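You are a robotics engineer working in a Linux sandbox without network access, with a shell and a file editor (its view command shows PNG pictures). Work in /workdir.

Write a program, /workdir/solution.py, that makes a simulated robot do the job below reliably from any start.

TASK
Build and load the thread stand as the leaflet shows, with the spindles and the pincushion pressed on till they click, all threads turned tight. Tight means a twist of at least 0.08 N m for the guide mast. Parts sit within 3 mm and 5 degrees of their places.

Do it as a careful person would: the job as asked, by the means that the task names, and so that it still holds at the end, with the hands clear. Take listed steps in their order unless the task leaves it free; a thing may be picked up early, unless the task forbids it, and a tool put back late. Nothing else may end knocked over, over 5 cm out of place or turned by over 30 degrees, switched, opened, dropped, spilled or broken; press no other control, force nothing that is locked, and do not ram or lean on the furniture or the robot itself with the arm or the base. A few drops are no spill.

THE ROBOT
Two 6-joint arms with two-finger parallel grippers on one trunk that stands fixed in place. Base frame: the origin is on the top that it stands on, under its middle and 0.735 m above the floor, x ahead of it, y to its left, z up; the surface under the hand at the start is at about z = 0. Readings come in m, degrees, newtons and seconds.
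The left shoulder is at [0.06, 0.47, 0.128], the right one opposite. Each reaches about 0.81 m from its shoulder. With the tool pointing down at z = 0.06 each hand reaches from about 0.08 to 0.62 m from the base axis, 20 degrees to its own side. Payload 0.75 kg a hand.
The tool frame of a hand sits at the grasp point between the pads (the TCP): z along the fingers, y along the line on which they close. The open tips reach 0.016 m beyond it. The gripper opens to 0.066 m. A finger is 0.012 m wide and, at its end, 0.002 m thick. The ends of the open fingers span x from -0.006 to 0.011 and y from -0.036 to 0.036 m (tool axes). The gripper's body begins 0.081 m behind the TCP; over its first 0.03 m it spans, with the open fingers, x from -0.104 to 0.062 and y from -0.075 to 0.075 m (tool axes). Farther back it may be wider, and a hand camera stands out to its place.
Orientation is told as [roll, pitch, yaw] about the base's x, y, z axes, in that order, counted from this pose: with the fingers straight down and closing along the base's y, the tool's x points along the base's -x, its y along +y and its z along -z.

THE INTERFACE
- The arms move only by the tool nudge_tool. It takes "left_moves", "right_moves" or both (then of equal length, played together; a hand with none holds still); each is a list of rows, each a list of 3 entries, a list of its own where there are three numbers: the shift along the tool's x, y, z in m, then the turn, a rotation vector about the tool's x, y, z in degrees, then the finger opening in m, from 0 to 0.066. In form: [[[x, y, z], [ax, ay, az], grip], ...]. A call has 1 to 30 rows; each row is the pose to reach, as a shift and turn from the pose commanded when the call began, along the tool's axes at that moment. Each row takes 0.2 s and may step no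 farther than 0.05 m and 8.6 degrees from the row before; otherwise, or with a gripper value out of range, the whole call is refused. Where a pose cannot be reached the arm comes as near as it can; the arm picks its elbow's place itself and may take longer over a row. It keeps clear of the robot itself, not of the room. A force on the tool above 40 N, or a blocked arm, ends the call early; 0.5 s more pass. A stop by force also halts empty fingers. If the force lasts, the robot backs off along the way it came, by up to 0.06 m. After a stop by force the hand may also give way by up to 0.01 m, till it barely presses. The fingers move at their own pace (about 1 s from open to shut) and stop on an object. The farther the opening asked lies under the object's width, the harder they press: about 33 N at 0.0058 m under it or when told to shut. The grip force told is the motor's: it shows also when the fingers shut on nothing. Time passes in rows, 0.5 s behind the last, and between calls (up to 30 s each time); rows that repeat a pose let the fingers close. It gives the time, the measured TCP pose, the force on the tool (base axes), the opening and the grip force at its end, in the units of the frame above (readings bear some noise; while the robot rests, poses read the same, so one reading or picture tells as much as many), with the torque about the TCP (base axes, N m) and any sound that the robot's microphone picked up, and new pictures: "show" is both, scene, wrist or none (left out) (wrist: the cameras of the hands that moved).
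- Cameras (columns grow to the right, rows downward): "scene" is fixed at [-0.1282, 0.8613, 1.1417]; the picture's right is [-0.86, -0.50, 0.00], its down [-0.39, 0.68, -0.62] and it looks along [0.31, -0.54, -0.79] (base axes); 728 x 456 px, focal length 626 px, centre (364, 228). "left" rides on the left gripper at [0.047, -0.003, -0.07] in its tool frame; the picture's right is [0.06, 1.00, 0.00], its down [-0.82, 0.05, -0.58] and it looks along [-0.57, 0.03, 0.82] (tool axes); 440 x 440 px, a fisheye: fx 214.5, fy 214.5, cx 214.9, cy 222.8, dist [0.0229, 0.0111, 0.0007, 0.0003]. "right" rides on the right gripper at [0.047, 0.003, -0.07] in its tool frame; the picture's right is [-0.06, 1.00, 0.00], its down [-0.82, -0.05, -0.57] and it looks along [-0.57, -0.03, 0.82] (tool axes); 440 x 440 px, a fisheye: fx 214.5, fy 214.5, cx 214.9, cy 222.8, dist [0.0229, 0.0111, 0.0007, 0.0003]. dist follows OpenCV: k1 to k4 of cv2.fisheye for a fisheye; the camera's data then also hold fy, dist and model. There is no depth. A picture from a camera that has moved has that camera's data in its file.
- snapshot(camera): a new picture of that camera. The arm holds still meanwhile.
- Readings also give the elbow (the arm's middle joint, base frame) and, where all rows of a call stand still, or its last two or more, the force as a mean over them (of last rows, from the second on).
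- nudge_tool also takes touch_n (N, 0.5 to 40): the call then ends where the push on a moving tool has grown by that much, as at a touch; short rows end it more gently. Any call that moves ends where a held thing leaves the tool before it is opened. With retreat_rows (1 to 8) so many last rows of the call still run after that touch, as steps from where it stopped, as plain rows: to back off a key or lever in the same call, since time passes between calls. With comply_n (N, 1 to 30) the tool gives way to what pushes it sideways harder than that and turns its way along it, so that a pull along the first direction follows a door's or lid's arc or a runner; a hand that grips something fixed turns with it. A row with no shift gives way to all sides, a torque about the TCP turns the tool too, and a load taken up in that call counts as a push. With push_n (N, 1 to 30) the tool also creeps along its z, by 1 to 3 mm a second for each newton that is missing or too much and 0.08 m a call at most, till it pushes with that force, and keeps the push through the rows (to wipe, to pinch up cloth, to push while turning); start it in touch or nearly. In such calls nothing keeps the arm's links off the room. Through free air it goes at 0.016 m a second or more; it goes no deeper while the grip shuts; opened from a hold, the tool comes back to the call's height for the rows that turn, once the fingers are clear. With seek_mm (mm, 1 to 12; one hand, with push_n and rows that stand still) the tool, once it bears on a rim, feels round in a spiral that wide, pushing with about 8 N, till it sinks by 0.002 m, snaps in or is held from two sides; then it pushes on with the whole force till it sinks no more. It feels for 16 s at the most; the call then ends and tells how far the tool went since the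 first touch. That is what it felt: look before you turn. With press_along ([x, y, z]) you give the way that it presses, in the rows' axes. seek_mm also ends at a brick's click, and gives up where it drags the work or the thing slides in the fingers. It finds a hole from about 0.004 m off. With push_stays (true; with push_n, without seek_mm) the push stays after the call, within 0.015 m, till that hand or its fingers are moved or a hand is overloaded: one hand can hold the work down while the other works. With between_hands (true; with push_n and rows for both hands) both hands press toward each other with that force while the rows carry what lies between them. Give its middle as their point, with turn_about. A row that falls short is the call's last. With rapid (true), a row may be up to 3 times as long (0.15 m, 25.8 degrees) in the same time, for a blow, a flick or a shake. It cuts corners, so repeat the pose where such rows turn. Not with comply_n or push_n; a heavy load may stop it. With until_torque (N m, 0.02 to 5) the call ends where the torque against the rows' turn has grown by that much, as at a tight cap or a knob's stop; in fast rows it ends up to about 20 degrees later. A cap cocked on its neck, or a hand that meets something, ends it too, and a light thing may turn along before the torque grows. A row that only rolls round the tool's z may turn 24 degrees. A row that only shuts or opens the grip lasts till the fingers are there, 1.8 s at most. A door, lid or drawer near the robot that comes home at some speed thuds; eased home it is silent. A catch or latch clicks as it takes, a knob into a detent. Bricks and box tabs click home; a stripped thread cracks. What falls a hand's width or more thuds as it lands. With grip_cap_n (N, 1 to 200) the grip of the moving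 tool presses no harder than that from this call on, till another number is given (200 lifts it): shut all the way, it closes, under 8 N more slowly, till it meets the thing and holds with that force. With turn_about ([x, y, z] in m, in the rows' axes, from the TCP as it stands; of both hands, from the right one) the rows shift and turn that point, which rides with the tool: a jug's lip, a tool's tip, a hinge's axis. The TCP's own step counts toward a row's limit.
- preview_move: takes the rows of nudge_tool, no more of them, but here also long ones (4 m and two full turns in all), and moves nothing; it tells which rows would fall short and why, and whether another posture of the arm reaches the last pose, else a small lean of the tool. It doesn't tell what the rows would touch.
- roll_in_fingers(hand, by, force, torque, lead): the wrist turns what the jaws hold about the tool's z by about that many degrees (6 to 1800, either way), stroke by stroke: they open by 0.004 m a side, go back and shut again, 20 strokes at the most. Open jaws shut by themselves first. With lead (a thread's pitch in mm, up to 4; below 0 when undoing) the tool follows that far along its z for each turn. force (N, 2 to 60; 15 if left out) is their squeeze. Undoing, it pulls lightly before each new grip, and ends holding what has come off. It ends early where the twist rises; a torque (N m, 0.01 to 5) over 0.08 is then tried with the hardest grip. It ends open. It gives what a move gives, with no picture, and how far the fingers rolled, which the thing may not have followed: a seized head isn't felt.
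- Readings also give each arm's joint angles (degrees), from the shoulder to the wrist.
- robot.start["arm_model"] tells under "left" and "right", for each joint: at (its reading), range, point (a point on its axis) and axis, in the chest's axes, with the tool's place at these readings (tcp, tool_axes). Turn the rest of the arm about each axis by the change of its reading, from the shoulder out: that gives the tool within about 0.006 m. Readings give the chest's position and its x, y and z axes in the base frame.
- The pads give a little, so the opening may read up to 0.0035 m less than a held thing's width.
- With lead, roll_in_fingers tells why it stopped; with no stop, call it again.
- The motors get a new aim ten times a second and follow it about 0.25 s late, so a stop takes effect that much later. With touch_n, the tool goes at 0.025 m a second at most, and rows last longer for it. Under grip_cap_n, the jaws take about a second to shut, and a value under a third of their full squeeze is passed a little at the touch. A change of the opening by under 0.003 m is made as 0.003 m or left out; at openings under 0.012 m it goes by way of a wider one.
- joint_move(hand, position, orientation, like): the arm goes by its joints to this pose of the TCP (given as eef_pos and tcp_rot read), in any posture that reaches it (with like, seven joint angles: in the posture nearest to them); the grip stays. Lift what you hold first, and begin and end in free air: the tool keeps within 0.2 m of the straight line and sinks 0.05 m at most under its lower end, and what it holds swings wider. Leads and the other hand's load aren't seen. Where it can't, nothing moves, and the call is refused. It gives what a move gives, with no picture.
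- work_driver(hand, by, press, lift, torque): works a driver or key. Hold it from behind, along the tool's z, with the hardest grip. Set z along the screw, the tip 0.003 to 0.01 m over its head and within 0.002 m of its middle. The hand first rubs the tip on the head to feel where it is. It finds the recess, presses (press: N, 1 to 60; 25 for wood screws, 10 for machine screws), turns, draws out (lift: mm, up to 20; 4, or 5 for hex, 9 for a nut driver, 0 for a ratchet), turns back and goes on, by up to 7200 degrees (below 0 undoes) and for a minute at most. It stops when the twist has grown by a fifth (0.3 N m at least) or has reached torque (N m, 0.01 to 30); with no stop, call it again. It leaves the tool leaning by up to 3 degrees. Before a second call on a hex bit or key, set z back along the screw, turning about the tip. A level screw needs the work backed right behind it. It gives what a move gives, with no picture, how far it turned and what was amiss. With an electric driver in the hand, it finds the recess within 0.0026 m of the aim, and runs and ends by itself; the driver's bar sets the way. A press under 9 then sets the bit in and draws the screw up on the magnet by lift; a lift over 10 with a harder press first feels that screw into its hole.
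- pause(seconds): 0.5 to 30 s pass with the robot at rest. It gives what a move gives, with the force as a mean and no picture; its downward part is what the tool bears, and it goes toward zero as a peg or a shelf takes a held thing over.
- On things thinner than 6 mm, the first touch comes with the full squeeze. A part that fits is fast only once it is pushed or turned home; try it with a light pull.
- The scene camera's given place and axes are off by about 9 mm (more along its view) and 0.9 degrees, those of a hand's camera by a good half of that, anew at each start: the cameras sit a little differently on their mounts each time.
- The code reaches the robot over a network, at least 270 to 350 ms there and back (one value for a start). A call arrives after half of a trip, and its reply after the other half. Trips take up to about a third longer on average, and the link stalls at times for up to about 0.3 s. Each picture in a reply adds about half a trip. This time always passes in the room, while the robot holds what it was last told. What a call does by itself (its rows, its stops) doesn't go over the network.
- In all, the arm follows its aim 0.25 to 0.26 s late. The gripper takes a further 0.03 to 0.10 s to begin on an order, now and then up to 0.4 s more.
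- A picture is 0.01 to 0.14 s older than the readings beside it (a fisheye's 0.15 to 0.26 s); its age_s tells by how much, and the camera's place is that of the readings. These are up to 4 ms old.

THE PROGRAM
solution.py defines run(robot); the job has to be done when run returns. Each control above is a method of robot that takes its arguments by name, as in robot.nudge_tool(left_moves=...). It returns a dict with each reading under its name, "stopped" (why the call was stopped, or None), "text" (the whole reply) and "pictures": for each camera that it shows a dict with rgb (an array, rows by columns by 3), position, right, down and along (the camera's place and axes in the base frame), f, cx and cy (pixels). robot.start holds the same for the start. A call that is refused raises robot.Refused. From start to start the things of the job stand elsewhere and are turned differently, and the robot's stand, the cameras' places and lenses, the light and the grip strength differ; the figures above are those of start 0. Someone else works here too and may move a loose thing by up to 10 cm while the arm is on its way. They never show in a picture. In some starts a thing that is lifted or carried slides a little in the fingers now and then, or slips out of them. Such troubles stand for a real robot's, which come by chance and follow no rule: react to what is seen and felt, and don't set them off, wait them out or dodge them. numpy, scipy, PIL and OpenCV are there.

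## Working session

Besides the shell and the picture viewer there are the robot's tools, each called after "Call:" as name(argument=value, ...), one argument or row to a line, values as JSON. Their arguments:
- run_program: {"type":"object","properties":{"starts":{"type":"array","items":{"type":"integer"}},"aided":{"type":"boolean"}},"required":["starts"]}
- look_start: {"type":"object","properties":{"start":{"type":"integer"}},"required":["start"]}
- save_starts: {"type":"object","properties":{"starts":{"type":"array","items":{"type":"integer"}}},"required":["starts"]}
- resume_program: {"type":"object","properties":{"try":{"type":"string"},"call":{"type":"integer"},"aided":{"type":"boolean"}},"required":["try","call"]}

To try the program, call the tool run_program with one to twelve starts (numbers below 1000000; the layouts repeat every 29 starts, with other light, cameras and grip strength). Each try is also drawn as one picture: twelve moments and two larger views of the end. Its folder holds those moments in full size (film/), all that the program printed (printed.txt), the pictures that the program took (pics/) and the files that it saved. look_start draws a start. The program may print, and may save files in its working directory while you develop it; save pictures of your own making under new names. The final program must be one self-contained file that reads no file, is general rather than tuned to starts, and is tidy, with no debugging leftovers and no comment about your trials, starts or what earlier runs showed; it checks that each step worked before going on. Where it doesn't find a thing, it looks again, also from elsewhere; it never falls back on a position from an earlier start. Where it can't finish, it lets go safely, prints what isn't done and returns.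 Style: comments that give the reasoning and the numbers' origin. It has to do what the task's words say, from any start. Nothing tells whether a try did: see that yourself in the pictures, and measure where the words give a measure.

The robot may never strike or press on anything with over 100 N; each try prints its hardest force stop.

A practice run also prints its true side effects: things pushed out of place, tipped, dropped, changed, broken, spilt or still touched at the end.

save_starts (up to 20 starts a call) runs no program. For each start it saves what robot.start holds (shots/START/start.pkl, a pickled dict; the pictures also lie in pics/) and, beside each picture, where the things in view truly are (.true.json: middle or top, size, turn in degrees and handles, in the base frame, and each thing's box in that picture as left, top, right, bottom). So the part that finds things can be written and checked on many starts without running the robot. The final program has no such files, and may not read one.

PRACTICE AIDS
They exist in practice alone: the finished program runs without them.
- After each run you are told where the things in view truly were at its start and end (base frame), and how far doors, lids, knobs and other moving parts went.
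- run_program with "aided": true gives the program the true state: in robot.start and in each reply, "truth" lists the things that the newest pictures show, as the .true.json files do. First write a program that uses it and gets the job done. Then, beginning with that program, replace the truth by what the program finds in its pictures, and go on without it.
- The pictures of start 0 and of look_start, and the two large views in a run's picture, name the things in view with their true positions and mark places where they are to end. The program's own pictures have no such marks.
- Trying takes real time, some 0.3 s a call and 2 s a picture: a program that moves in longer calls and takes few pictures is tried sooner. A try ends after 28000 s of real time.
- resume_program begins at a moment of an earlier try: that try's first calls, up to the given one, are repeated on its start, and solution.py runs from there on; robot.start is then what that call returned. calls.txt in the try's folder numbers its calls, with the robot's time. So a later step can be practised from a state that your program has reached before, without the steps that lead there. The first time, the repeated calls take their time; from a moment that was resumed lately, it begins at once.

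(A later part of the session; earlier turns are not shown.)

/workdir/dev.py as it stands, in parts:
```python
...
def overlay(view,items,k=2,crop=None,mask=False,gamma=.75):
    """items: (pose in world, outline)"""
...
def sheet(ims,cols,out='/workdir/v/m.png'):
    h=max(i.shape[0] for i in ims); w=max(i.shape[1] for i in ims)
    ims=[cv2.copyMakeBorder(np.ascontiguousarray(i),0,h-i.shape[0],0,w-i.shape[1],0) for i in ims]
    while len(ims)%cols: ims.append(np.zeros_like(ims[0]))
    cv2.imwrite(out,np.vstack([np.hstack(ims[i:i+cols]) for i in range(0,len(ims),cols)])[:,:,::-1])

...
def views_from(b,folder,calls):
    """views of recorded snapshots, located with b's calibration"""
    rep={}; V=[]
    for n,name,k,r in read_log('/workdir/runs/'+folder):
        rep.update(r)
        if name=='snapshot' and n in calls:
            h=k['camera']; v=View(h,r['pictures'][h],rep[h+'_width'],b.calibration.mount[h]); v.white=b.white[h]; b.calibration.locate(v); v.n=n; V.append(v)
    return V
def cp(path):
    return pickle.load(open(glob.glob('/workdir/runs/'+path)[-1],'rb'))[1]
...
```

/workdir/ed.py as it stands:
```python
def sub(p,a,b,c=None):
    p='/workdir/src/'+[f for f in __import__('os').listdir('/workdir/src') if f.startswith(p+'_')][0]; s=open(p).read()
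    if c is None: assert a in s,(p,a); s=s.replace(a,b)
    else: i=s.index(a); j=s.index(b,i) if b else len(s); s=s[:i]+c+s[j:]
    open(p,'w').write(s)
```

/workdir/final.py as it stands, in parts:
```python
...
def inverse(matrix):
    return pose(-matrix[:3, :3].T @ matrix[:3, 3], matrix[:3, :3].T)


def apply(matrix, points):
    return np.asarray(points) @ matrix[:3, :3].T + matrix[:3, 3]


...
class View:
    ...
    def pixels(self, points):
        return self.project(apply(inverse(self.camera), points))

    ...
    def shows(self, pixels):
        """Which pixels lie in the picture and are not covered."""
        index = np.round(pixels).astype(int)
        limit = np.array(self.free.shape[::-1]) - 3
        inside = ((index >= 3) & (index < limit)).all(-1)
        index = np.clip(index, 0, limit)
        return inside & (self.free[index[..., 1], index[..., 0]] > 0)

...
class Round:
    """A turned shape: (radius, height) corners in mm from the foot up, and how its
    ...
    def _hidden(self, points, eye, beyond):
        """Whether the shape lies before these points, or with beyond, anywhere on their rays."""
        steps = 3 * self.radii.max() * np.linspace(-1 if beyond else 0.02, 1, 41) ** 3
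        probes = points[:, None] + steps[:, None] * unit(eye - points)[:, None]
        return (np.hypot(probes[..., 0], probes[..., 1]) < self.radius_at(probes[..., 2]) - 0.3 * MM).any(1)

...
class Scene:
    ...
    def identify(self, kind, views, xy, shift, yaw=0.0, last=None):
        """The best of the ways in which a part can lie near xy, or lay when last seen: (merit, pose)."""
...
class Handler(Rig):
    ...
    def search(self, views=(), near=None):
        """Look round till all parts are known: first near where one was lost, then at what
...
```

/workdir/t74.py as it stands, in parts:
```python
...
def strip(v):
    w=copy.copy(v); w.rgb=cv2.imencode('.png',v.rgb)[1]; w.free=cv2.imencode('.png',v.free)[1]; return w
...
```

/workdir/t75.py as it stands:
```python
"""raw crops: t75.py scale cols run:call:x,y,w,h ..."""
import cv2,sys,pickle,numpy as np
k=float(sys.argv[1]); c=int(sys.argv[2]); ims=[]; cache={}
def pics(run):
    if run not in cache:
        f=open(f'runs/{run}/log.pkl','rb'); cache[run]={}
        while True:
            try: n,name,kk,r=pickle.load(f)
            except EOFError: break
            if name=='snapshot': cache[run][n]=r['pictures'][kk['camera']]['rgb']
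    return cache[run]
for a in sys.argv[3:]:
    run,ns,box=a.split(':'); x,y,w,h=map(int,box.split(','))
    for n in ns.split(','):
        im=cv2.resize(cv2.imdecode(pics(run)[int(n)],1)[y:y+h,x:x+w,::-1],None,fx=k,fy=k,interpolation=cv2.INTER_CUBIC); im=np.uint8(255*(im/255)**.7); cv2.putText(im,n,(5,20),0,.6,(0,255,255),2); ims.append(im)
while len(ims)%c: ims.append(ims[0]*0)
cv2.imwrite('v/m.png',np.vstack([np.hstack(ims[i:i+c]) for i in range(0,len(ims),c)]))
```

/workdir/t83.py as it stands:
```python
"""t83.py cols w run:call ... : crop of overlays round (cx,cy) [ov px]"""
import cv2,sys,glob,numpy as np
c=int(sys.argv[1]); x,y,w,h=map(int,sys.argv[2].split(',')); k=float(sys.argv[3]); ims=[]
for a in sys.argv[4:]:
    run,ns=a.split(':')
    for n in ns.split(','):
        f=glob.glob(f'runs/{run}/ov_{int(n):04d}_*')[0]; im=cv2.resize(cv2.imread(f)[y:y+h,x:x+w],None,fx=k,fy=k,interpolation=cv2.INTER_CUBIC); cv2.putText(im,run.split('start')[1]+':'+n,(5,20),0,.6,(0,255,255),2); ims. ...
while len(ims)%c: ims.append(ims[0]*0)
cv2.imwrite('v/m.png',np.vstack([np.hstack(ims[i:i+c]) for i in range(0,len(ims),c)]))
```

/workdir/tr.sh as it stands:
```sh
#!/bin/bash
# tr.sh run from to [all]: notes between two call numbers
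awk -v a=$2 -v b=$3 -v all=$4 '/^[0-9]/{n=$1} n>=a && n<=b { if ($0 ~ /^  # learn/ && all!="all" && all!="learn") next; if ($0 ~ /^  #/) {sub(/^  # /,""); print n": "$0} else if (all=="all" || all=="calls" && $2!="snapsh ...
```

View /workdir/v/m.png

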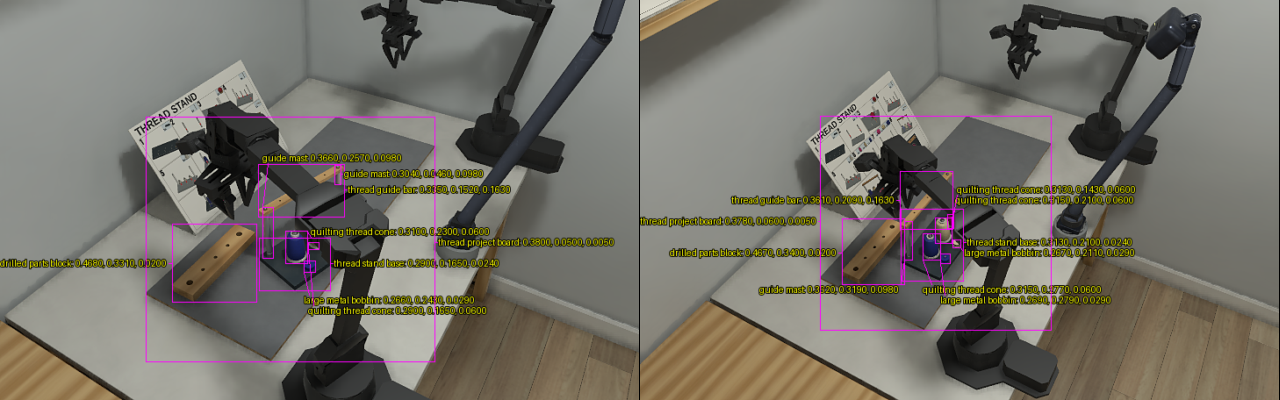

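```bash
cd /workdir && cat > t105.py <<'E'
import re,glob,sys,numpy as np
for run in sys.argv[1:]:
  for f in sorted(glob.glob('runs/%s_start*/trace.txt'%run)):
    L=[l.strip() for l in open(f)]; ctx=''
    for i,l in enumerate(L):
        m=re.match(r'# (pick|reach) ([a-z ]*?) (left|right|\[)',l)
        if m: ctx=m[1]+' '+m[2]+' '+(l.split()[-1] if m[1]=='pick' else '')
        if re.search('heard: .*pop',l):
            cr=[re.search(r'\[(.*?)\]',x)[1].split() for x in L[max(0,i-8):i+2] if 'learn creep' in x]
            print(f[5:8],f[14:16],l.split()[0],re.search(r'\{.*?\}',l)[0][:30],ctx,' | '.join(','.join('%.1f'%float(c) for c in q) for q in cr[-3:]), re.search(r'F\[.*?\]',l)[0], re.search(r' w\S+',l)[0])
E
python3 t105.py 032 034; W=160 ./tr.sh 034_start58 128 175 all | grep -v "learn " | grep -v "^[0-9]* snapshot"| head -40
```

```text
032 10 547 {'left_moves': 1} pick cone holder 0 -0.1,-0.1,6.5 | 0.2,-0.2,6.9 | 0.3,-0.4,8.3 F[1.7, -1.5, 2.4]  w20.1
032 10 641 {'left_moves': 5} pick cone holder 0 -0.2,0.6,0.1 | -0.1,0.6,0.2 | -0.0,0.6,0.4 F[0.6, 0.1, -4.4]  w19.8
032 12 548 {'left_moves': 1} pick cone holder 0 0.1,0.3,5.0 | -0.1,0.4,5.7 | 0.8,-0.1,7.7 F[3.6, -3.1, 2.2]  w18.9
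032 12 871 {'right_moves': 1} pick pink cone 40 -0.4,-0.7,-4.2 | -0.4,-0.6,-4.2 | 0.4,-0.1,-4.3 F[2.6, 9.9, 8.5]  w36.5
032 14 592 {'left_moves': 1} pick cone holder 0 -0.3,-0.1,0.7 | -0.2,0.2,1.8 | 0.0,-0.2,3.2 F[2.5, -2.7, 1.4]  w19.1
032 14 700 {'left_moves': 1} pick cone holder 20 0.2,-0.4,4.5 | 0.0,-0.1,4.5 | -0.6,0.6,5.9 F[1.7, -3.5, 2.3]  w19.8
032 14 723 {'left_moves': 8} reach spindle  0.1,-0.5,0.4 | 0.2,-0.4,0.6 | 0.2,-0.6,1.3 F[0.8, -0.8, -3.6]  w0.0
032 15 825 {'left_moves': 1} pick cone holder 10 0.5,-0.2,-0.1 | 0.2,0.1,0.3 | 0.3,-0.3,1.4 F[3.0, -3.0, 1.5]  w18.5
032 15 963 {'left_moves': 1} pick cone holder 11 -0.1,0.3,1.9 | -0.0,0.3,2.0 | -0.1,0.7,2.4 F[1.2, -3.2, 3.2]  w19.5
032 17 853 {'left_moves': 1} pick cone holder 0 0.1,-0.1,-0.1 | 0.1,-0.1,-0.1 | -0.3,0.4,-0.0 F[3.2, -2.3, 1.7]  w18.1
032 17 983 {'right_moves': 1} pick blue cone 40 0.3,-1.0,-4.8 | 0.1,-0.7,-5.0 | 0.1,-0.6,-5.0 F[2.2, 9.9, 6.0]  w35.2
032 18 531 {'left_moves': 1} pick cone holder 0 -0.6,0.4,-0.1 | -0.2,0.1,0.5 | -0.5,0.4,0.6 F[1.9, -2.5, 2.5]  w19.8
032 18 663 {'left_moves': 1} pick cone holder 10 0.1,0.3,-1.9 | 0.4,-0.3,-1.0 | -0.8,0.2,2.0 F[3.0, -4.5, 1.0]  w19.1
032 18 891 {'right_moves': 1} pick pink cone 40 -0.9,-0.6,-4.3 | -0.2,-0.2,-4.2 | 0.1,0.3,-4.0 F[1.1, 0.7, 9.6]  w35.0
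032 19 632 {'left_moves': 5} pick cone holder 0 -0.2,0.2,-0.8 | -0.2,0.2,-0.2 | -0.1,-0.1,0.1 F[-0.2, -1.0, -4.3]  w19.9
032 19 769 {'left_moves': 1} pick cone holder 6 -0.0,0.3,2.2 | 0.1,0.3,2.4 | 0.2,-0.3,4.7 F[3.0, -2.2, 1.8]  w18.7
032 21 687 {'left_moves': 1} pick cone holder 0 0.4,0.8,0.1 | 0.6,0.7,0.2 | 0.3,0.8,0.5 F[2.3, -2.2, 1.2]  w19.9
032 21 793 {'left_moves': 1} pick cone holder 10 0.3,-0.9,0.7 | 0.2,-0.5,0.8 | 0.5,-0.9,1.9 F[2.4, -3.4, 2.8]  w18.7
032 24 562 {'left_moves': 1} pick cone holder 0 -0.4,0.6,2.5 | -0.4,0.6,2.7 | -1.5,0.9,4.0 F[1.3, -2.0, 2.5]  w18.5
032 24 855 {'right_moves': 1} pick pink cone 40 0.0,-0.6,-6.9 | 0.0,-0.6,-6.0 | -0.1,0.6,-4.2 F[1.2, 5.5, 0.7]  w37.4
032 25 976 {'left_moves': 5} pick cone holder 10 0.1,0.8,0.1 | 0.1,1.0,0.2 | 0.2,1.0,0.4 F[0.2, -0.9, -4.4]  w18.6
032 25 1239 {'right_moves': 1} pick pink cone 30 -0.0,-0.4,-4.9 | -0.0,-0.5,-4.9 | -0.1,-0.4,-4.9 F[2.1, 8.6, 15.2]  w37.3
032 9/ 626 {'left_moves': 1} pick cone holder 0 0.1,-0.2,-1.2 | 0.2,-0.3,-1.1 | -0.3,0.3,-0.2 F[3.3, -3.8, 2.0]  w19.3
032 9/ 958 {'right_moves': 18, 'touch_n': pick pink cone 18 -0.1,-0.8,6.1 | 0.0,-0.5,7.9 | 0.1,-0.4,8.3 F[-0.4, -3.7, -1.3]  w35.3
034 58 787 {'left_moves': 1} pick cone holder 0 0.3,-0.2,2.3 | 0.2,0.2,2.5 | -0.1,0.6,3.5 F[2.4, -3.3, 3.0]  w18.3
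034 58 1051 {'left_moves': 1} pick cone holder 10 -0.1,-0.1,2.1 | -0.3,-0.0,2.2 | 0.7,0.6,5.0 F[4.2, -4.8, 0.3]  w18.9
034 59 458 {'left_moves': 1} pick cone holder 0 0.5,0.2,2.1 | 0.7,-0.5,3.4 | 0.9,-0.6,4.9 F[3.7, -4.7, 1.3]  w19.6
034 59 561 {'left_moves': 1} pick cone holder 8 0.0,-0.1,-0.2 | 0.4,0.3,2.2 | 0.7,0.1,2.5 F[3.9, -0.9, 0.8]  w20.1
034 60 603 {'left_moves': 1} pick cone holder 0 0.8,-0.1,3.8 | 0.8,0.1,3.9 | 1.0,-0.4,5.5 F[1.6, -3.2, 1.8]  w19.0
034 60 732 {'left_moves': 1} pick cone holder 11 -0.2,-0.1,-0.2 | 0.4,-0.1,0.5 | 0.4,-0.4,2.3 F[3.0, -1.5, 1.9]  w19.4
034 60 859 {'left_moves': 2} pick blue cone 10 -0.3,-0.6,-4.5 | -1.5,0.9,-3.7 | -1.5,1.2,-3.7 F[2.0, -2.7, 5.8]  w37.4
034 61 842 {'right_moves': 1} pick pink cone 40 -1.0,-0.5,-4.2 | -0.6,-0.3,-4.3 | -0.4,-0.1,-4.3 F[3.2, 7.8, 11.7]  w34.8
034 62 511 {'left_moves': 1} pick cone holder 0 -0.2,0.3,-0.2 | -0.2,0.8,0.6 | 0.8,-0.3,2.2 F[3.2, -1.9, 2.8]  w19.8
034 62 624 {'left_moves': 1} pick cone holder 12 0.2,-1.1,3.9 | 0.3,-1.1,7.2 | 0.5,-1.4,7.2 F[0.4, -1.2, -0.6]  w19.8
034 62 922 {'right_moves': 1} pick pink cone 40 -2.1,-0.3,-3.7 | -2.0,-0.2,-3.8 | -1.4,0.0,-3.6 F[3.0, 0.5, 2.9]  w34.7
034 66 562 {'left_moves': 1} pick cone holder 0 -0.4,0.4,1.1 | -0.6,0.5,1.4 | 0.1,-0.8,3.3 F[2.8, -3.7, 2.9]  w19.8
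034 66 671 {'left_moves': 1} pick cone holder 10 0.2,1.1,-0.3 | 0.2,1.1,-0.2 | 0.2,1.0,0.8 F[0.7, -4.2, 2.8]  w18.6
034 66 970 {'right_moves': 1} pick pink cone 22 -0.5,-0.4,-4.6 | -0.5,-0.4,-4.6 | -0.5,-0.3,-4.6 F[2.6, 10.2, 7.9]  w34.6
034 69 776 {'left_moves': 2} pick cone holder 10 0.3,0.7,5.8 | 0.1,0.8,7.3 | 0.1,0.6,8.1 F[2.3, -3.0, 0.2]  w19.9
034 69 1056 {'right_moves': 1} pick pink cone 40 0.5,0.1,10.6 | -0.9,1.0,-6.0 | -2.0,-0.2,-4.4 F[1.4, 4.5, 1.4]  w34.8
034 71 557 {'left_moves': 2} pick cone holder 0 0.2,0.3,6.7 | 0.4,0.2,7.2 | 0.4,-0.1,8.0 F[-0.3, -0.2, -1.7]  w20.2
034 71 657 {'left_moves': 5} pick cone holder 3 -0.8,-0.1,0.3 | -0.8,0.2,0.6 | -0.9,0.4,0.8 F[0.1, -0.9, -4.2]  w18.4
034 71 693 {'left_moves': 1} pick cone holder 3 -0.3,-0.1,3.9 | -0.1,0.1,6.9 | -0.6,-1.5,7.5 F[2.0, -4.4, 1.7]  w18.4
034 71 933 {'right_moves': 6, 'touch_n':  pick pink cone 40 0.3,-0.7,7.3 | 0.4,-0.6,7.5 | -0.5,-0.8,8.0 F[-2.4, -9.2, 2.4]  w34.8
034 74 464 {'left_moves': 1} pick cone holder 0 0.5,0.7,1.8 | 0.5,0.7,1.9 | 0.2,1.4,1.9 F[2.0, -1.3, 3.1]  w19.4
034 74 687 {'right_moves': 1} pick blue cone 23 -0.2,-1.3,-4.3 | -0.1,-0.7,-4.4 | 0.1,0.2,-4.4 F[1.4, 7.7, 6.4]  w37.4
034 80 505 {'left_moves': 1} pick cone holder 0 -0.7,0.0,2.0 | -0.5,0.2,2.5 | -0.2,-0.4,4.9 F[4.4, -3.4, 1.3]  w19.4
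034 80 620 {'left_moves': 1} pick cone holder 30 -0.1,-0.3,4.1 | 0.0,-0.5,5.3 | 0.0,-0.8,6.7 F[0.9, -3.1, 3.2]  w19.4
128 {'left: 1} t265.5 [470.2 421.1 107.5] [-0.6, 2.1, 24.2] F[4.5, -0.5, 3.0] T[-0.05, 0.22, 0.0] w27.7 f0 
129 {'left: 1} t266.6 [470. 421. 107.2] [-0.6, 2.1, 24.2] F[5.6, -0.5, 1.5] T[-0.05, 0.26, 0.0] w27.7 f0 
129: pick mast left [0.48 -0.26 -0.22] lean 0
130 {'left: 1} t267.9 [470.3 421.1 106.6] [-0.7, 1.9, 24.2] F[6.1, -0.8, 1.4] T[0.0, 0.21, -0.02] w12.6 f27 
131 {'left: 9} t270.6 [469.1 421.1 155. ] [-0.6, 2.3, 23.7] F[1.2, 0.1, -5.3] T[-0.1, -0.27, 0.0] w12.6 f27 
132: in hand mast [0.8 -0. 22.3 0.4 -0.6 -0. ] 0.13 0.55
132: top moved 92.9 px
133 {'left: 5} t275.0 [469.3 421.2 177.8] [-0.5, 2.4, 23.6] F[0.5, -0.7, -5.5] T[-0.03, -0.22, 0.02] w12.6 f27 
134 {'left: 9} t278.0 [472.2 532.9 221.8] [-1.1, 2.1, 23.8] F[-9.2, -2.0, -5.5] T[-0.01, -0.25, 0.06] w12.6 f27 
135: in hand mast [0.1 -0.1 -0.2 0. -0.2 0. ] 0.77 0.77
136 {'left: 30} t284.5 [478.4 447.8 323.3] [-1.5, 1.7, -4.0] F[4.0, -0.3, 3.6] T[0.0, 0.22, 0.03] w0.0 f21 STOP:stopped in row 13 (left hand): the held thing le
136: TROUBLE the mast slipped out of the left hand
136: checkpoint trouble0_136 136
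137 {'left: 1} t285.8 [478.4 448.6 323.5] [-1.3, 1.7, -3.9] F[0.7, -0.1, 1.6] T[-0.07, -0.05, -0.06] w14.9 f0 
138 {'right: 1} t287.1 [340.4 -362.1 265.5] [-0.9, -0.6, 3.3] F[2.2, 1.3, 1.4] T[-0.03, 0.13, 0.03] w36.3 f0 
139 {'left: 22} t292.6 [486.2 494.4 157.2] [1.9, 22.1, 83.7] F[4.0, 0.9, 4.1] T[0.03, 0.25, -0.09] w65.5 f0 
140: found mast [482.52 475.07 83.5 ] tilt 0 merit 0.39
141 {'left: 10} t299.2 [444.5 533.4 273.5] [2.6, 21.2, 123.8] F[3.4, 0.8, 0.0] T[0.02, -0.02, 0.0] w65.5 f0 
142: found mast [482.37 474.23 83.5 ] tilt 0 merit 0.55
142: fetch mast left 0.3/0.2
143 {'left: 30} t309.6 [476.4 485.5 201.7] [-4.9, -0.5, -13.1] F[-2.7, -0.3, 0.4] T[-0.05, -0.1, -0.03] w27.5 f0 
144 {'left: 10} t312.5 [480.8 476.2 157.7] [-2.0, 0.0, -36.3] F[0.1, -0.2, 3.3] T[-0.07, 0.25, 0.01] w27.5 f0 
145: sight mast [-1.47 -0.57 0. ] tilt 0 merit 0.58
146 {'left: 6} t315.8 [478.4 474.7 121.2] [-2.3, 0.5, -36.3] F[1.5, 0.1, 3.3] T[-0.01, 0.24, -0.02] w27.5 f0 
147: sight mast [0.58 -0.26 0. ] tilt 0 merit 0.76
148 {'left: 5} t318.8 [478.6 474.7 107.7] [-2.1, 0.3, -36.0] F[1.3, -0.1, 3.1] T[0.0, 0.23, -0.06] w27.5 f0 
149 {'left: 1} t319.9 [478.5 474.7 107.4] [-2.1, 0.3, -35.7] F[1.4, -0.2, 2.8] T[-0.02, 0.1, -0.02] w27.5 f0 
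150 {'left: 1} t321.1 [479.2 475.1 106.7] [-1.9, 0.2, -35.8] F[4.2, 0.3, 3.0] T[-0.09, 0.19, 0.01] w27.5 f0 
151 {'left: 1} t322.2 [479. 474.2 105.2] [-2.1, 0.1, -35.8] F[4.6, 0.0, 1.7] T[0.09, 0.26, -0.01] w27.5 f0 
152 {'left: 1} t323.3 [478.9 474.7 104. ] [-1.9, 0.0, -35.8] F[4.6, 0.0, 2.8] T[-0.06, 0.26, 0.02] w27.5 f0 
153 {'left: 1} t324.3 [478.5 474.5 102.9] [-1.9, 0.0, -35.8] F[5.3, 0.1, 2.7] T[-0.04, 0.25, 0.06] w27.5 f0 
154 {'left: 1} t325.4 [478.8 474.5 102.5] [-1.9, -0.1, -35.8] F[3.4, -0.3, 2.7] T[-0.08, 0.26, 0.05] w27.5 f0 
154: pick mast left [-0.1 0.4 -0.12] lean 0
155 {'left: 1} t326.9 [478.2 474.9 101.2] [-1.8, 0.0, -35.8] F[6.4, -0.1, 4.2] T[-0.08, 0.27, 0.0] w12.6 f27 
156 {'left: 9} t329.6 [477.1 474.9 149.5] [-2.2, 0.5, -35.9] F[1.1, 1.0, -5.6] T[-0.07, -0.23, 0.03] w12.6 f27 
157: in hand mast [0.2 0.1 0.4 0.1 -0.1 -0. ] 0.65 0.65
157: top moved 2.7 px
158 {'left: 8} t335.4 [473.5 560.5 198.4] [-2.0, 0.0, -36.0] F[-7.8, -0.9, -3.9] T[0.01, -0.09, 0.04] w12.6 f28 
159: in hand mast [0.8 0.1 0.2 -0. -0.5 -0. ] 0.79 0.79
160 {'left: 30} t345.3 [213.3 59.2 303.1] [-0.6, 2.3, -47.3] F[-1.8, 4.7, -2.4] T[0.19, 0.03, 0.0] w12.6 f27 
```

```bash
cd /workdir && W=170 ./tr.sh 034_start84 633 760 all | grep -v "learn " | grep -v "^[0-9]* snapshot\|^[0-9]* {"| head -70; W=170 ./tr.sh 034_start84 1350 1400 all | grep -v "learn " | grep -v "^[0-9]* snapshot\|^[0-9]* {"| head -40; grep "found guide" runs/034_start84/trace.txt | head -3; ls runs/034_start84/ov_0{6[3-9],7[0-6]}* | xargs -n1 basename | tr '\n' ' '
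```

```text
633: TROUBLE the blue cone slipped out of the right hand
633: checkpoint trouble9_633 633
637: found blue cone [625.61 -322.25 17.91] tilt 96 merit 0.43
641: found blue cone [626.54 -323.47 18.75] tilt 96 merit 0.46
641: fetch blue cone None inf/0.5
641: aside blue cone right [626.54 -323.47 18.75] [108.03 -60. 43.9 ] 2.5
644: sight blue cone [-0.77 -1.59 1.16] tilt 97 merit 0.47
646: sight blue cone [-0.74 -0.55 0.06] tilt 97 merit 0.31
646: TROUBLE the blue cone is no longer where it was
646: checkpoint trouble9_646 646
651: found blue cone [632.29 -326.01 9.95] tilt 90 merit 0.36
654: found blue cone [626.3 -326.21 20.74] tilt 97 merit 0.50
654: fetch blue cone None inf/0.4
654: aside blue cone right [626.3 -326.21 20.74] [155.99 -67.69 43.9 ] 2.9
656: sight blue cone [-0.45 0.91 -1.38] tilt 97 merit 0.46
658: sight blue cone [-1.84 -0.27 0.9 ] tilt 97 merit 0.24
658: TROUBLE the blue cone is no longer where it was
658: checkpoint trouble9_658 658
663: found blue cone [624.37 -325.27 21.26] tilt 97 merit 0.28
666: found blue cone [624.8 -324.64 20.66] tilt 97 merit 0.36
669: found blue cone [624.8 -324.62 20.65] tilt 97 merit 0.36
671: found blue cone [624.73 -324.65 20.78] tilt 97 merit 0.40
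673: found blue cone [624.7 -324.79 20.93] tilt 97 merit 0.37
675: nudged [-4.82 1.49 -0.26] [33. 74. 0. 0. 14. 0. 0. 0.] [60 85 0 0 17 0 0 0]
675: found blue cone [624.7 -324.79 20.93] tilt 97 merit 0.37
679: found blue cone [624.7 -324.79 20.93] tilt 97 merit 0.37
681: found blue cone [624.7 -324.79 20.93] tilt 97 merit 0.37
683: found blue cone [624.7 -324.79 20.93] tilt 97 merit 0.37
686: found blue cone [624.7 -324.79 20.93] tilt 97 merit 0.37
689: found blue cone [624.7 -324.79 20.93] tilt 97 merit 0.37
692: found blue cone [624.7 -324.79 20.93] tilt 97 merit 0.37
694: found blue cone [624.7 -324.79 20.93] tilt 97 merit 0.37
697: found blue cone [624.7 -324.79 20.93] tilt 97 merit 0.37
700: found blue cone [624.7 -324.79 20.93] tilt 97 merit 0.37
702: found blue cone [624.7 -324.79 20.93] tilt 97 merit 0.37
705: found blue cone [624.7 -324.79 20.93] tilt 97 merit 0.37
708: found blue cone [624.7 -324.79 20.93] tilt 97 merit 0.37
710: found blue cone [624.7 -324.79 20.93] tilt 97 merit 0.37
710: TROUBLE no blue cone is found
710: checkpoint trouble9_710 710
716: found blue cone [626.38 -325.51 19.46] tilt 96 merit 0.54
716: fetch blue cone None inf/0.2
716: aside blue cone right [626.38 -325.51 19.46] [108.03 -60. 43.9 ] 2.5
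719: sight blue cone [-0.79 0.15 -0.24] tilt 96 merit 0.47
721: sight blue cone [-2.07 -0.76 0.79] tilt 96 merit 0.36
729: pick blue cone right [0.72 1.81 0.58] lean 24
732: in hand blue cone [-0.8 0. -0.2 0.1 0.6 0. ] 0.36 0.36
735: in hand blue cone [-0.2 0.1 -0.8 0.3 0.8 0. ] 0.46 0.46
737: in hand blue cone [-0. -0. -0. -0. 0. -0.] 0.42 0.42
746: put down blue cone [0.44 -0.37 1.06]
750: sight blue cone [10.23 0.49 -11.65] tilt 95 merit 0.42
750: TROUBLE the blue cone is no longer where it was
750: checkpoint trouble9_750 750
754: found blue cone [148.96 -59.79 21.52] tilt 98 merit 0.57
754: fetch blue cone right 4.6/0.4
754: aside blue cone right [148.96 -59.79 21.52] [440. 120. 9.] 7.5
757: sight blue cone [0.34 1.43 -1.81] tilt 98 merit 0.71
759: sight blue cone [-0.6 -0.77 0.14] tilt 97 merit 0.78
1352: seated pink bobbin [-0.13 -0.14 2.19] 0.81
1352: checkpoint step14_1352 1352
1352: fetch guide bar None inf/0.0
1352: TROUBLE no hand can move the guide bar as it seems to lie
1352: checkpoint trouble15_1352 1352
1356: found guide bar [189.75 173.12 4.08] tilt 1 merit 0.79
1356: fetch guide bar None inf/0.5
1356: TROUBLE no hand can move the guide bar as it seems to lie
1356: checkpoint trouble15_1356 1356
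1361: found guide bar [189.74 173.04 4.5 ] tilt 0 merit 0.82
1361: fetch guide bar None inf/0.6
1361: TROUBLE no hand can move the guide bar as it seems to lie
1361: checkpoint trouble15_1361 1361
1366: found guide bar [189.57 171.99 4.5 ] tilt 0 merit 0.77
1366: fetch guide bar None inf/0.0
1366: TROUBLE no hand can move the guide bar as it seems to lie
1366: checkpoint trouble15_1366 1366
1370: found guide bar [190. 173.56 13.5 ] tilt 0 merit 0.82
1370: fetch guide bar left 1.6/0.8
1373: sight guide bar [-0.16 -0.7 -9.36] tilt 3 merit 0.82
1375: sight guide bar [-0.43 -0.22 0.36] tilt 0 merit 0.91
1383: pick guide bar left [1.06 -0.38 0.42] lean 0
1386: in hand guide bar [0.7 -0.1 0.2 0. -0.1 0.2] 0.96 0.96
1388: in hand guide bar [-0. 0. -0. 0. -0. 0.] 0.94 0.94
1390: in hand guide bar [-0. 0. 0. 0. -0. -0.] 0.95 0.95
  # found guide bar [185.85 173.53   7.84] tilt 29 merit 0.70
  # found guide bar [189.75 173.12   4.08] tilt 1 merit 0.79
  # found guide bar [189.74 173.04   4.5 ] tilt 0 merit 0.82
ov_0644_blue_cone.jpg ov_0646_blue_cone.jpg ov_0656_blue_cone.jpg ov_0658_blue_cone.jpg ov_0719_blue_cone.jpg ov_0721_blue_cone.jpg ov_0732_blue_cone.jpg ov_0735_blue_cone.jpg ov_0737_blue_cone.jpg ov_0750_blue_cone.jpg ov_0757_blue_cone.jpg ov_0759_blue_cone.jpg ov_0767_blue_cone.jpg 
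```

```bash
cd /workdir && python3 t83.py 4 240,120,400,400 0.8 034_start84:644,646,658,721,732,735,750,757 && cp v/m.png v/a.png; ls runs/034_start84/ov_137* ; python3 t75.py 0.75 4 034_start84:1356,1361,1370,1373:0,0,440,440; python3 -c "
import cv2,numpy as np
a=cv2.imread('/workdir/v/a.png');b=cv2.imread('/workdir/v/m.png');w=min(a.shape[1],b.shape[1]);cv2.imwrite('/workdir/v/m.png',np.vstack([a[:,:w],b[:,:w]]))"
```

```text
runs/034_start84/ov_1373_guide_bar.jpg
runs/034_start84/ov_1375_guide_bar.jpg
```

View /workdir/v/m.png

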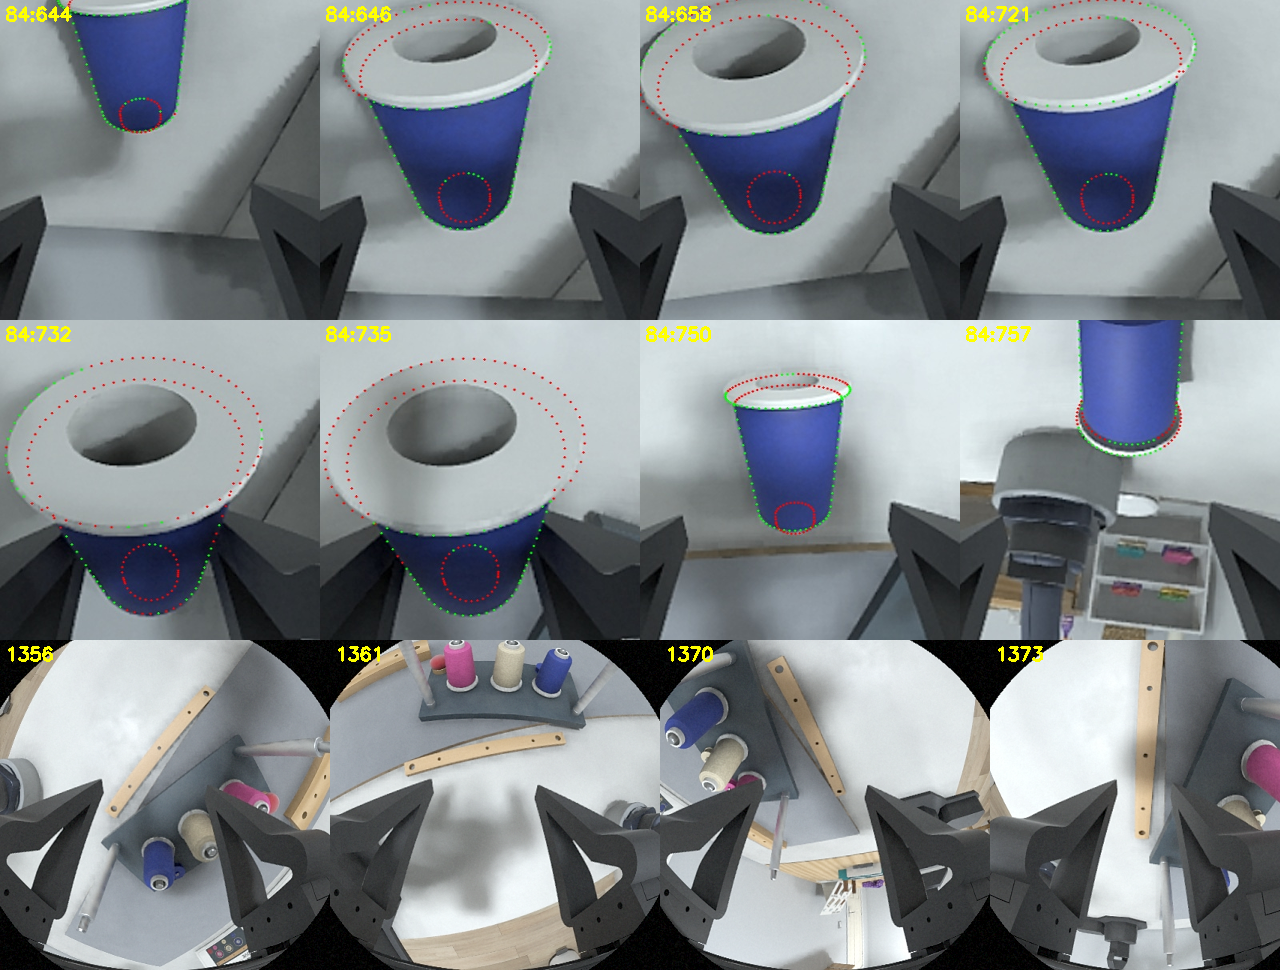

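```bash
cd /workdir && cat src/p2b_shapes.py; sed -n 1,110p src/p2_edges.py
```

```text
class Round:
    """A turned shape: (radius, height) corners in mm from the foot up, and how its
    silhouette looks. rings are further circles in it: (radius, height, look)."""

    def __init__(self, profile, look, rings=(), spacing=2.5):
        corners = MM * np.array([(0, profile[0][1]), *profile, (0, profile[-1][1])], float)
        self.radii, self.heights = corners.T
        self.look, self.spacing = look, spacing * MM
        rise = unit(np.diff(corners, axis=0))
        self.normals = np.c_[rise[:, 1], -rise[:, 0]]  # of each face: outward and upward parts
        # Each convex corner is a circle, of which a stretch can be part of the silhouette.
        circles = [(self._circle(*corners[i + 1], look), self.normals[i], self.normals[i + 1])
                   for i in range(len(rise) - 1)
                   if rise[i, 0] * rise[i + 1, 1] - rise[i, 1] * rise[i + 1, 0] > 1e-3]
        self.circles = np.vstack([points for points, _, _ in circles])
        self.faces = [np.vstack([c[0][:, 6:9] * c[k][0] + UP * c[k][1] for c in circles]) for k in (1, 2)]
        self.rings = np.vstack([np.zeros((0, 13))] + [self._circle(MM * r, MM * z, ring_look)
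                                                      for r, z, ring_look in rings])

    def _circle(self, radius, height, look):
        return ring_edge(height * UP, radius, look, max(12, int(2 * np.pi * radius / self.spacing)))

    def radius_at(self, height):
        return np.interp(height, self.heights + 1e-9 * np.arange(len(self.heights)), self.radii, 0, 0)

    def _hidden(self, points, eye, beyond):
        """Whether the shape lies before these points, or with beyond, anywhere on their rays."""
        steps = 3 * self.radii.max() * np.linspace(-1 if beyond else 0.02, 1, 41) ** 3
        probes = points[:, None] + steps[:, None] * unit(eye - points)[:, None]
        return (np.hypot(probes[..., 0], probes[..., 1]) < self.radius_at(probes[..., 2]) - 0.3 * MM).any(1)

    def outline(self, eye):
        rim = self.circles.copy()
        facing = [((eye - rim[:, :3]) * normals).sum(1) for normals in self.faces]
        rim[:, 6:9] = unit(self.faces[0] * abs(facing[1])[:, None] + self.faces[1] * abs(facing[0])[:, None])
        edges = [rim[facing[0] * facing[1] < 0]]
        bearing, distance = np.arctan2(eye[1], eye[0]), np.hypot(eye[0], eye[1]) + 1e-9
        for i, (outward, upward) in enumerate(self.normals):
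            radii, heights = self.radii[i:i + 2], self.heights[i:i + 2]
            count = int(round(np.hypot(np.ptp(radii), np.ptp(heights)) / self.spacing))
            if outward < 0.05 or not count:
                continue
            cosine = (radii[0] - upward / outward * (eye[2] - heights[0])) / distance
            for side in (1, -1) if abs(cosine) < 1 else ():
                radial = about_z(bearing + side * np.arccos(cosine))[:, 0]
                ends = radii[:, None] * radial + heights[:, None] * UP
                edges.append(line_edge(*ends, outward * radial + upward * UP, self.look, min(count, 14)))
        edges = np.vstack(edges)
        edges = edges[~self._hidden(edges[:, :3], eye, True)]
        return np.vstack([edges, self.rings[~self._hidden(self.rings[:, :3], eye, False)]])


# ----------------------------------------------------------------------------
# Pictures, and fitting the outlines of known shapes to their edges.
#
# An outline is an array with a row for each edge point, in the shape's frame:
# the point, the edge's direction, the outward direction, a weight for red, green
# and blue (the weighted colour rises outward), and 1 where it may also fall.
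# ----------------------------------------------------------------------------
DARKER = (0.33, 0.33, 0.33, 0)
BRIGHTER = (-0.33, -0.33, -0.33, 0)
ANY_SHADE = (0.33, 0.33, 0.33, 1)
PROFILE_STEP = 0.5  # px between the samples across an edge
EDGE_FLOOR = 0.02  # relative change per px that grain and soft shadows stay under
# Straight edges fit best with the lens's centre this many px off the given one.
CENTRE_OFFSET = np.array([-0.2, -0.9])


class View:
    """A hand camera's picture, with the readings that belong to it."""

    def __init__(self, hand, picture, width, nominal_mount):
        self.hand, self.width, self.rgb = hand, width, picture["rgb"]
        self.focal = np.array([picture["f"], picture["fy"]])
        self.centre = np.array([picture["cx"], picture["cy"]]) + CENTRE_OFFSET
        self.dist = np.array(picture["dist"])
        self.read = camera_of(picture) @ inverse(nominal_mount)
        self.joints = joints_for(hand, self.read)
        self.tool = self.camera = None  # true poses, set by the calibration
        self.jitter = np.eye(4)  # what the calibration's model leaves over in this picture
        self.free = np.ones(self.rgb.shape[:2], np.uint8)
        self.white = np.ones(3)
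        self.faces_plate = self.shows_plate = False  # whether it should show the base plate, and does

    def _radius_factor(self, angle):
        return 1 + angle**2 * np.polyval(self.dist[::-1], angle**2)

    def project(self, points):
        """Pixels of points in the camera's frame (OpenCV's fisheye model)."""
        points = np.asarray(points, float)
        aside = np.hypot(points[..., 0], points[..., 1]) + 1e-12
        angle = np.arctan2(aside, points[..., 2])
        scale = angle * self._radius_factor(angle) / aside
        return points[..., :2] * scale[..., None] * self.focal + self.centre

    def pixels(self, points):
        return self.project(apply(inverse(self.camera), points))

    def ray(self, pixel):
        flat = (np.asarray(pixel, float) - self.centre) / self.focal
        angle = radius = norm(flat) + 1e-9
        for _ in range(8):
            angle = radius / self._radius_factor(angle)
        return self.camera[:3, :3] @ np.r_[flat / radius * np.sin(angle), np.cos(angle)]

    def at_height(self, pixel, z):
        ray = self.ray(pixel)
        return self.camera[:3, 3] + ray * (z - self.camera[2, 3]) / min(ray[2], -1e-3)

    def shows(self, pixels):
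        """Which pixels lie in the picture and are not covered."""
        index = np.round(pixels).astype(int)
        limit = np.array(self.free.shape[::-1]) - 3
        inside = ((index >= 3) & (index < limit)).all(-1)
        index = np.clip(index, 0, limit)
        return inside & (self.free[index[..., 1], index[..., 0]] > 0)

    def colours(self, pixels):
        grid = np.atleast_2d(pixels).astype(np.float32)
        grid = grid if grid.ndim == 3 else grid[None]
        found = cv2.remap(self.rgb.astype(np.float32), grid[..., 0], grid[..., 1],
                          cv2.INTER_LINEAR, borderMode=cv2.BORDER_REPLICATE)
        return found.reshape(np.shape(pixels)[:-1] + (3,))

    def uncover(self):
        """Everything inside the fisheye's image circle (67 degrees) counts as seen."""
        self.free[:] = 0
        cv2.circle(self.free, tuple(np.int32(self.centre)), int(1.17 * self.focal[0]), 1, -1)

    def cover_fingers(self):
        for side in (1, -1):
            corners = FINGER_SHADOW * [1, side, 1] + [0, side * self.width / 2, 0]
            rim = np.vstack([np.linspace(a, b, 10) for a, b in zip(corners, np.roll(corners, -1, 0))])
            cv2.fillPoly(self.free, [np.int32(np.round(self.pixels(apply(self.tool, rim))))], 0)

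    def cover(self, points, free=0):
        """Leave out the part of the picture that the hull of these points takes up; or take it in."""
        local = apply(inverse(self.camera), points)
        local = local[local[:, 2] > 0]
        if len(local) > 2:
            hull = cv2.convexHull(np.int32(np.round(self.project(local))))
            cv2.fillConvexPoly(self.free, hull, free)
            cv2.polylines(self.free, [hull], True, free, 15 if free else 3)


def camera_of(picture):
    u, _, v = np.linalg.svd(np.c_[picture["right"], picture["down"], picture["along"]])
    return pose(picture["position"], u @ v)


def line_edge(a, b, outward, look, count):
    a, b = np.array(a, float), np.array(b, float)
    points = a + (b - a) * ((np.arange(count) + 0.5) / count)[:, None]
    return np.hstack([points, np.tile(np.r_[unit(b - a), outward, look], (count, 1))])


def ring_edge(centre, radius, look, count):
    angle = np.arange(count) * 2 * np.pi / count
    outward = np.c_[np.cos(angle), np.sin(angle), 0 * angle]
    return np.hstack([centre + radius * outward, np.cross(UP, outward), outward,
                      np.tile(look, (count, 1))])
```

```bash
cd /workdir && python3 - <<'E'
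from ed import sub
sub('p5',"    return lambda eye: np.vstack([thread.outline(eye), tube.outline(eye)])\n","""    foot = Round([(25, 0), (25, 4)], BRIGHTER, [(13, 0, DARKER)])

    def outline(eye):
        edges = np.vstack([thread.outline(eye), tube.outline(eye)])
        if eye[2] > 0.03:
            return edges
        # One that has fallen over shows its foot instead, and the flange and the thread hide what is behind them.
        over_flange = edges[:, :3] + (eye - edges[:, :3]) * (edges[:, 2] / (edges[:, 2] - min(eye[2], -MM)))[:, None]
        shown = (np.hypot(*over_flange[:, :2].T) > 0.025) | (eye[2] > 0)
        return np.vstack([edges[shown & (edges[:, 2] > MM) & ~thread.hides(edges[:, :3], eye)], foot.outline(eye)])

    return outline
""")
sub('p2b','def _hidden(self, points, eye, beyond):','def hides(self, points, eye, beyond=False):')
sub('p2b','~self._hidden(edges[:, :3], eye, True)','~self.hides(edges[:, :3], eye, beyond=True)')
sub('p2b','~self._hidden(self.rings[:, :3], eye, False)','~self.hides(self.rings[:, :3], eye)')
sub('p2','    def ray(self, pixel):','    def shows(self','')
E
grep -n "\.ray(" src/*.py | head; cat > t106.py <<'E'
from dev import *
ims=[]
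for c,ns,xy in (('646',(641,644,646),(.626,-.324)),('658',(656,658),(.626,-.326)),('750',(750,),(.12,-.06))):
    b=cp(f'034_start84/cp_trouble9_{c}.pkl'); sc=b.scene
    for v in views_from(b,'034_start84',ns):
        m,w=sc.identify(CONES[0],[v],np.array(xy),0.005); m,w=sc.identify(CONES[0],[v],apply(w,CONES[0].middle)[:2],0.004,last=w)
        print(v.n,'%.2f'%m,apply(w,CONES[0].middle)/MM,apply(inverse(w),v.camera[:3,3])/MM)
        ims.append(overlay(v,[(w,CONES[0].outline)],k=2,crop=(*v.pixels(apply(w,CONES[0].middle/2)),90)))
sheet(ims,3)
E
python3 t106.py
```

```text
641 0.67 [ 626.05 -325.78   20.14] [-191.     91.78  -42.22]
644 0.66 [ 624.64 -325.33   19.84] [-134.22    6.57  -40.39]
646 0.53 [ 624.6  -325.69   19.49] [-81.     5.83 -38.74]
656 0.68 [ 624.78 -325.51   19.75] [-133.04  -12.5   -47.09]
658 0.45 [ 624.58 -325.33   19.18] [-69.53  -6.55 -43.48]
750 0.37 [146.64 -59.31  19.87] [-140.83    2.03  -32.45]
```

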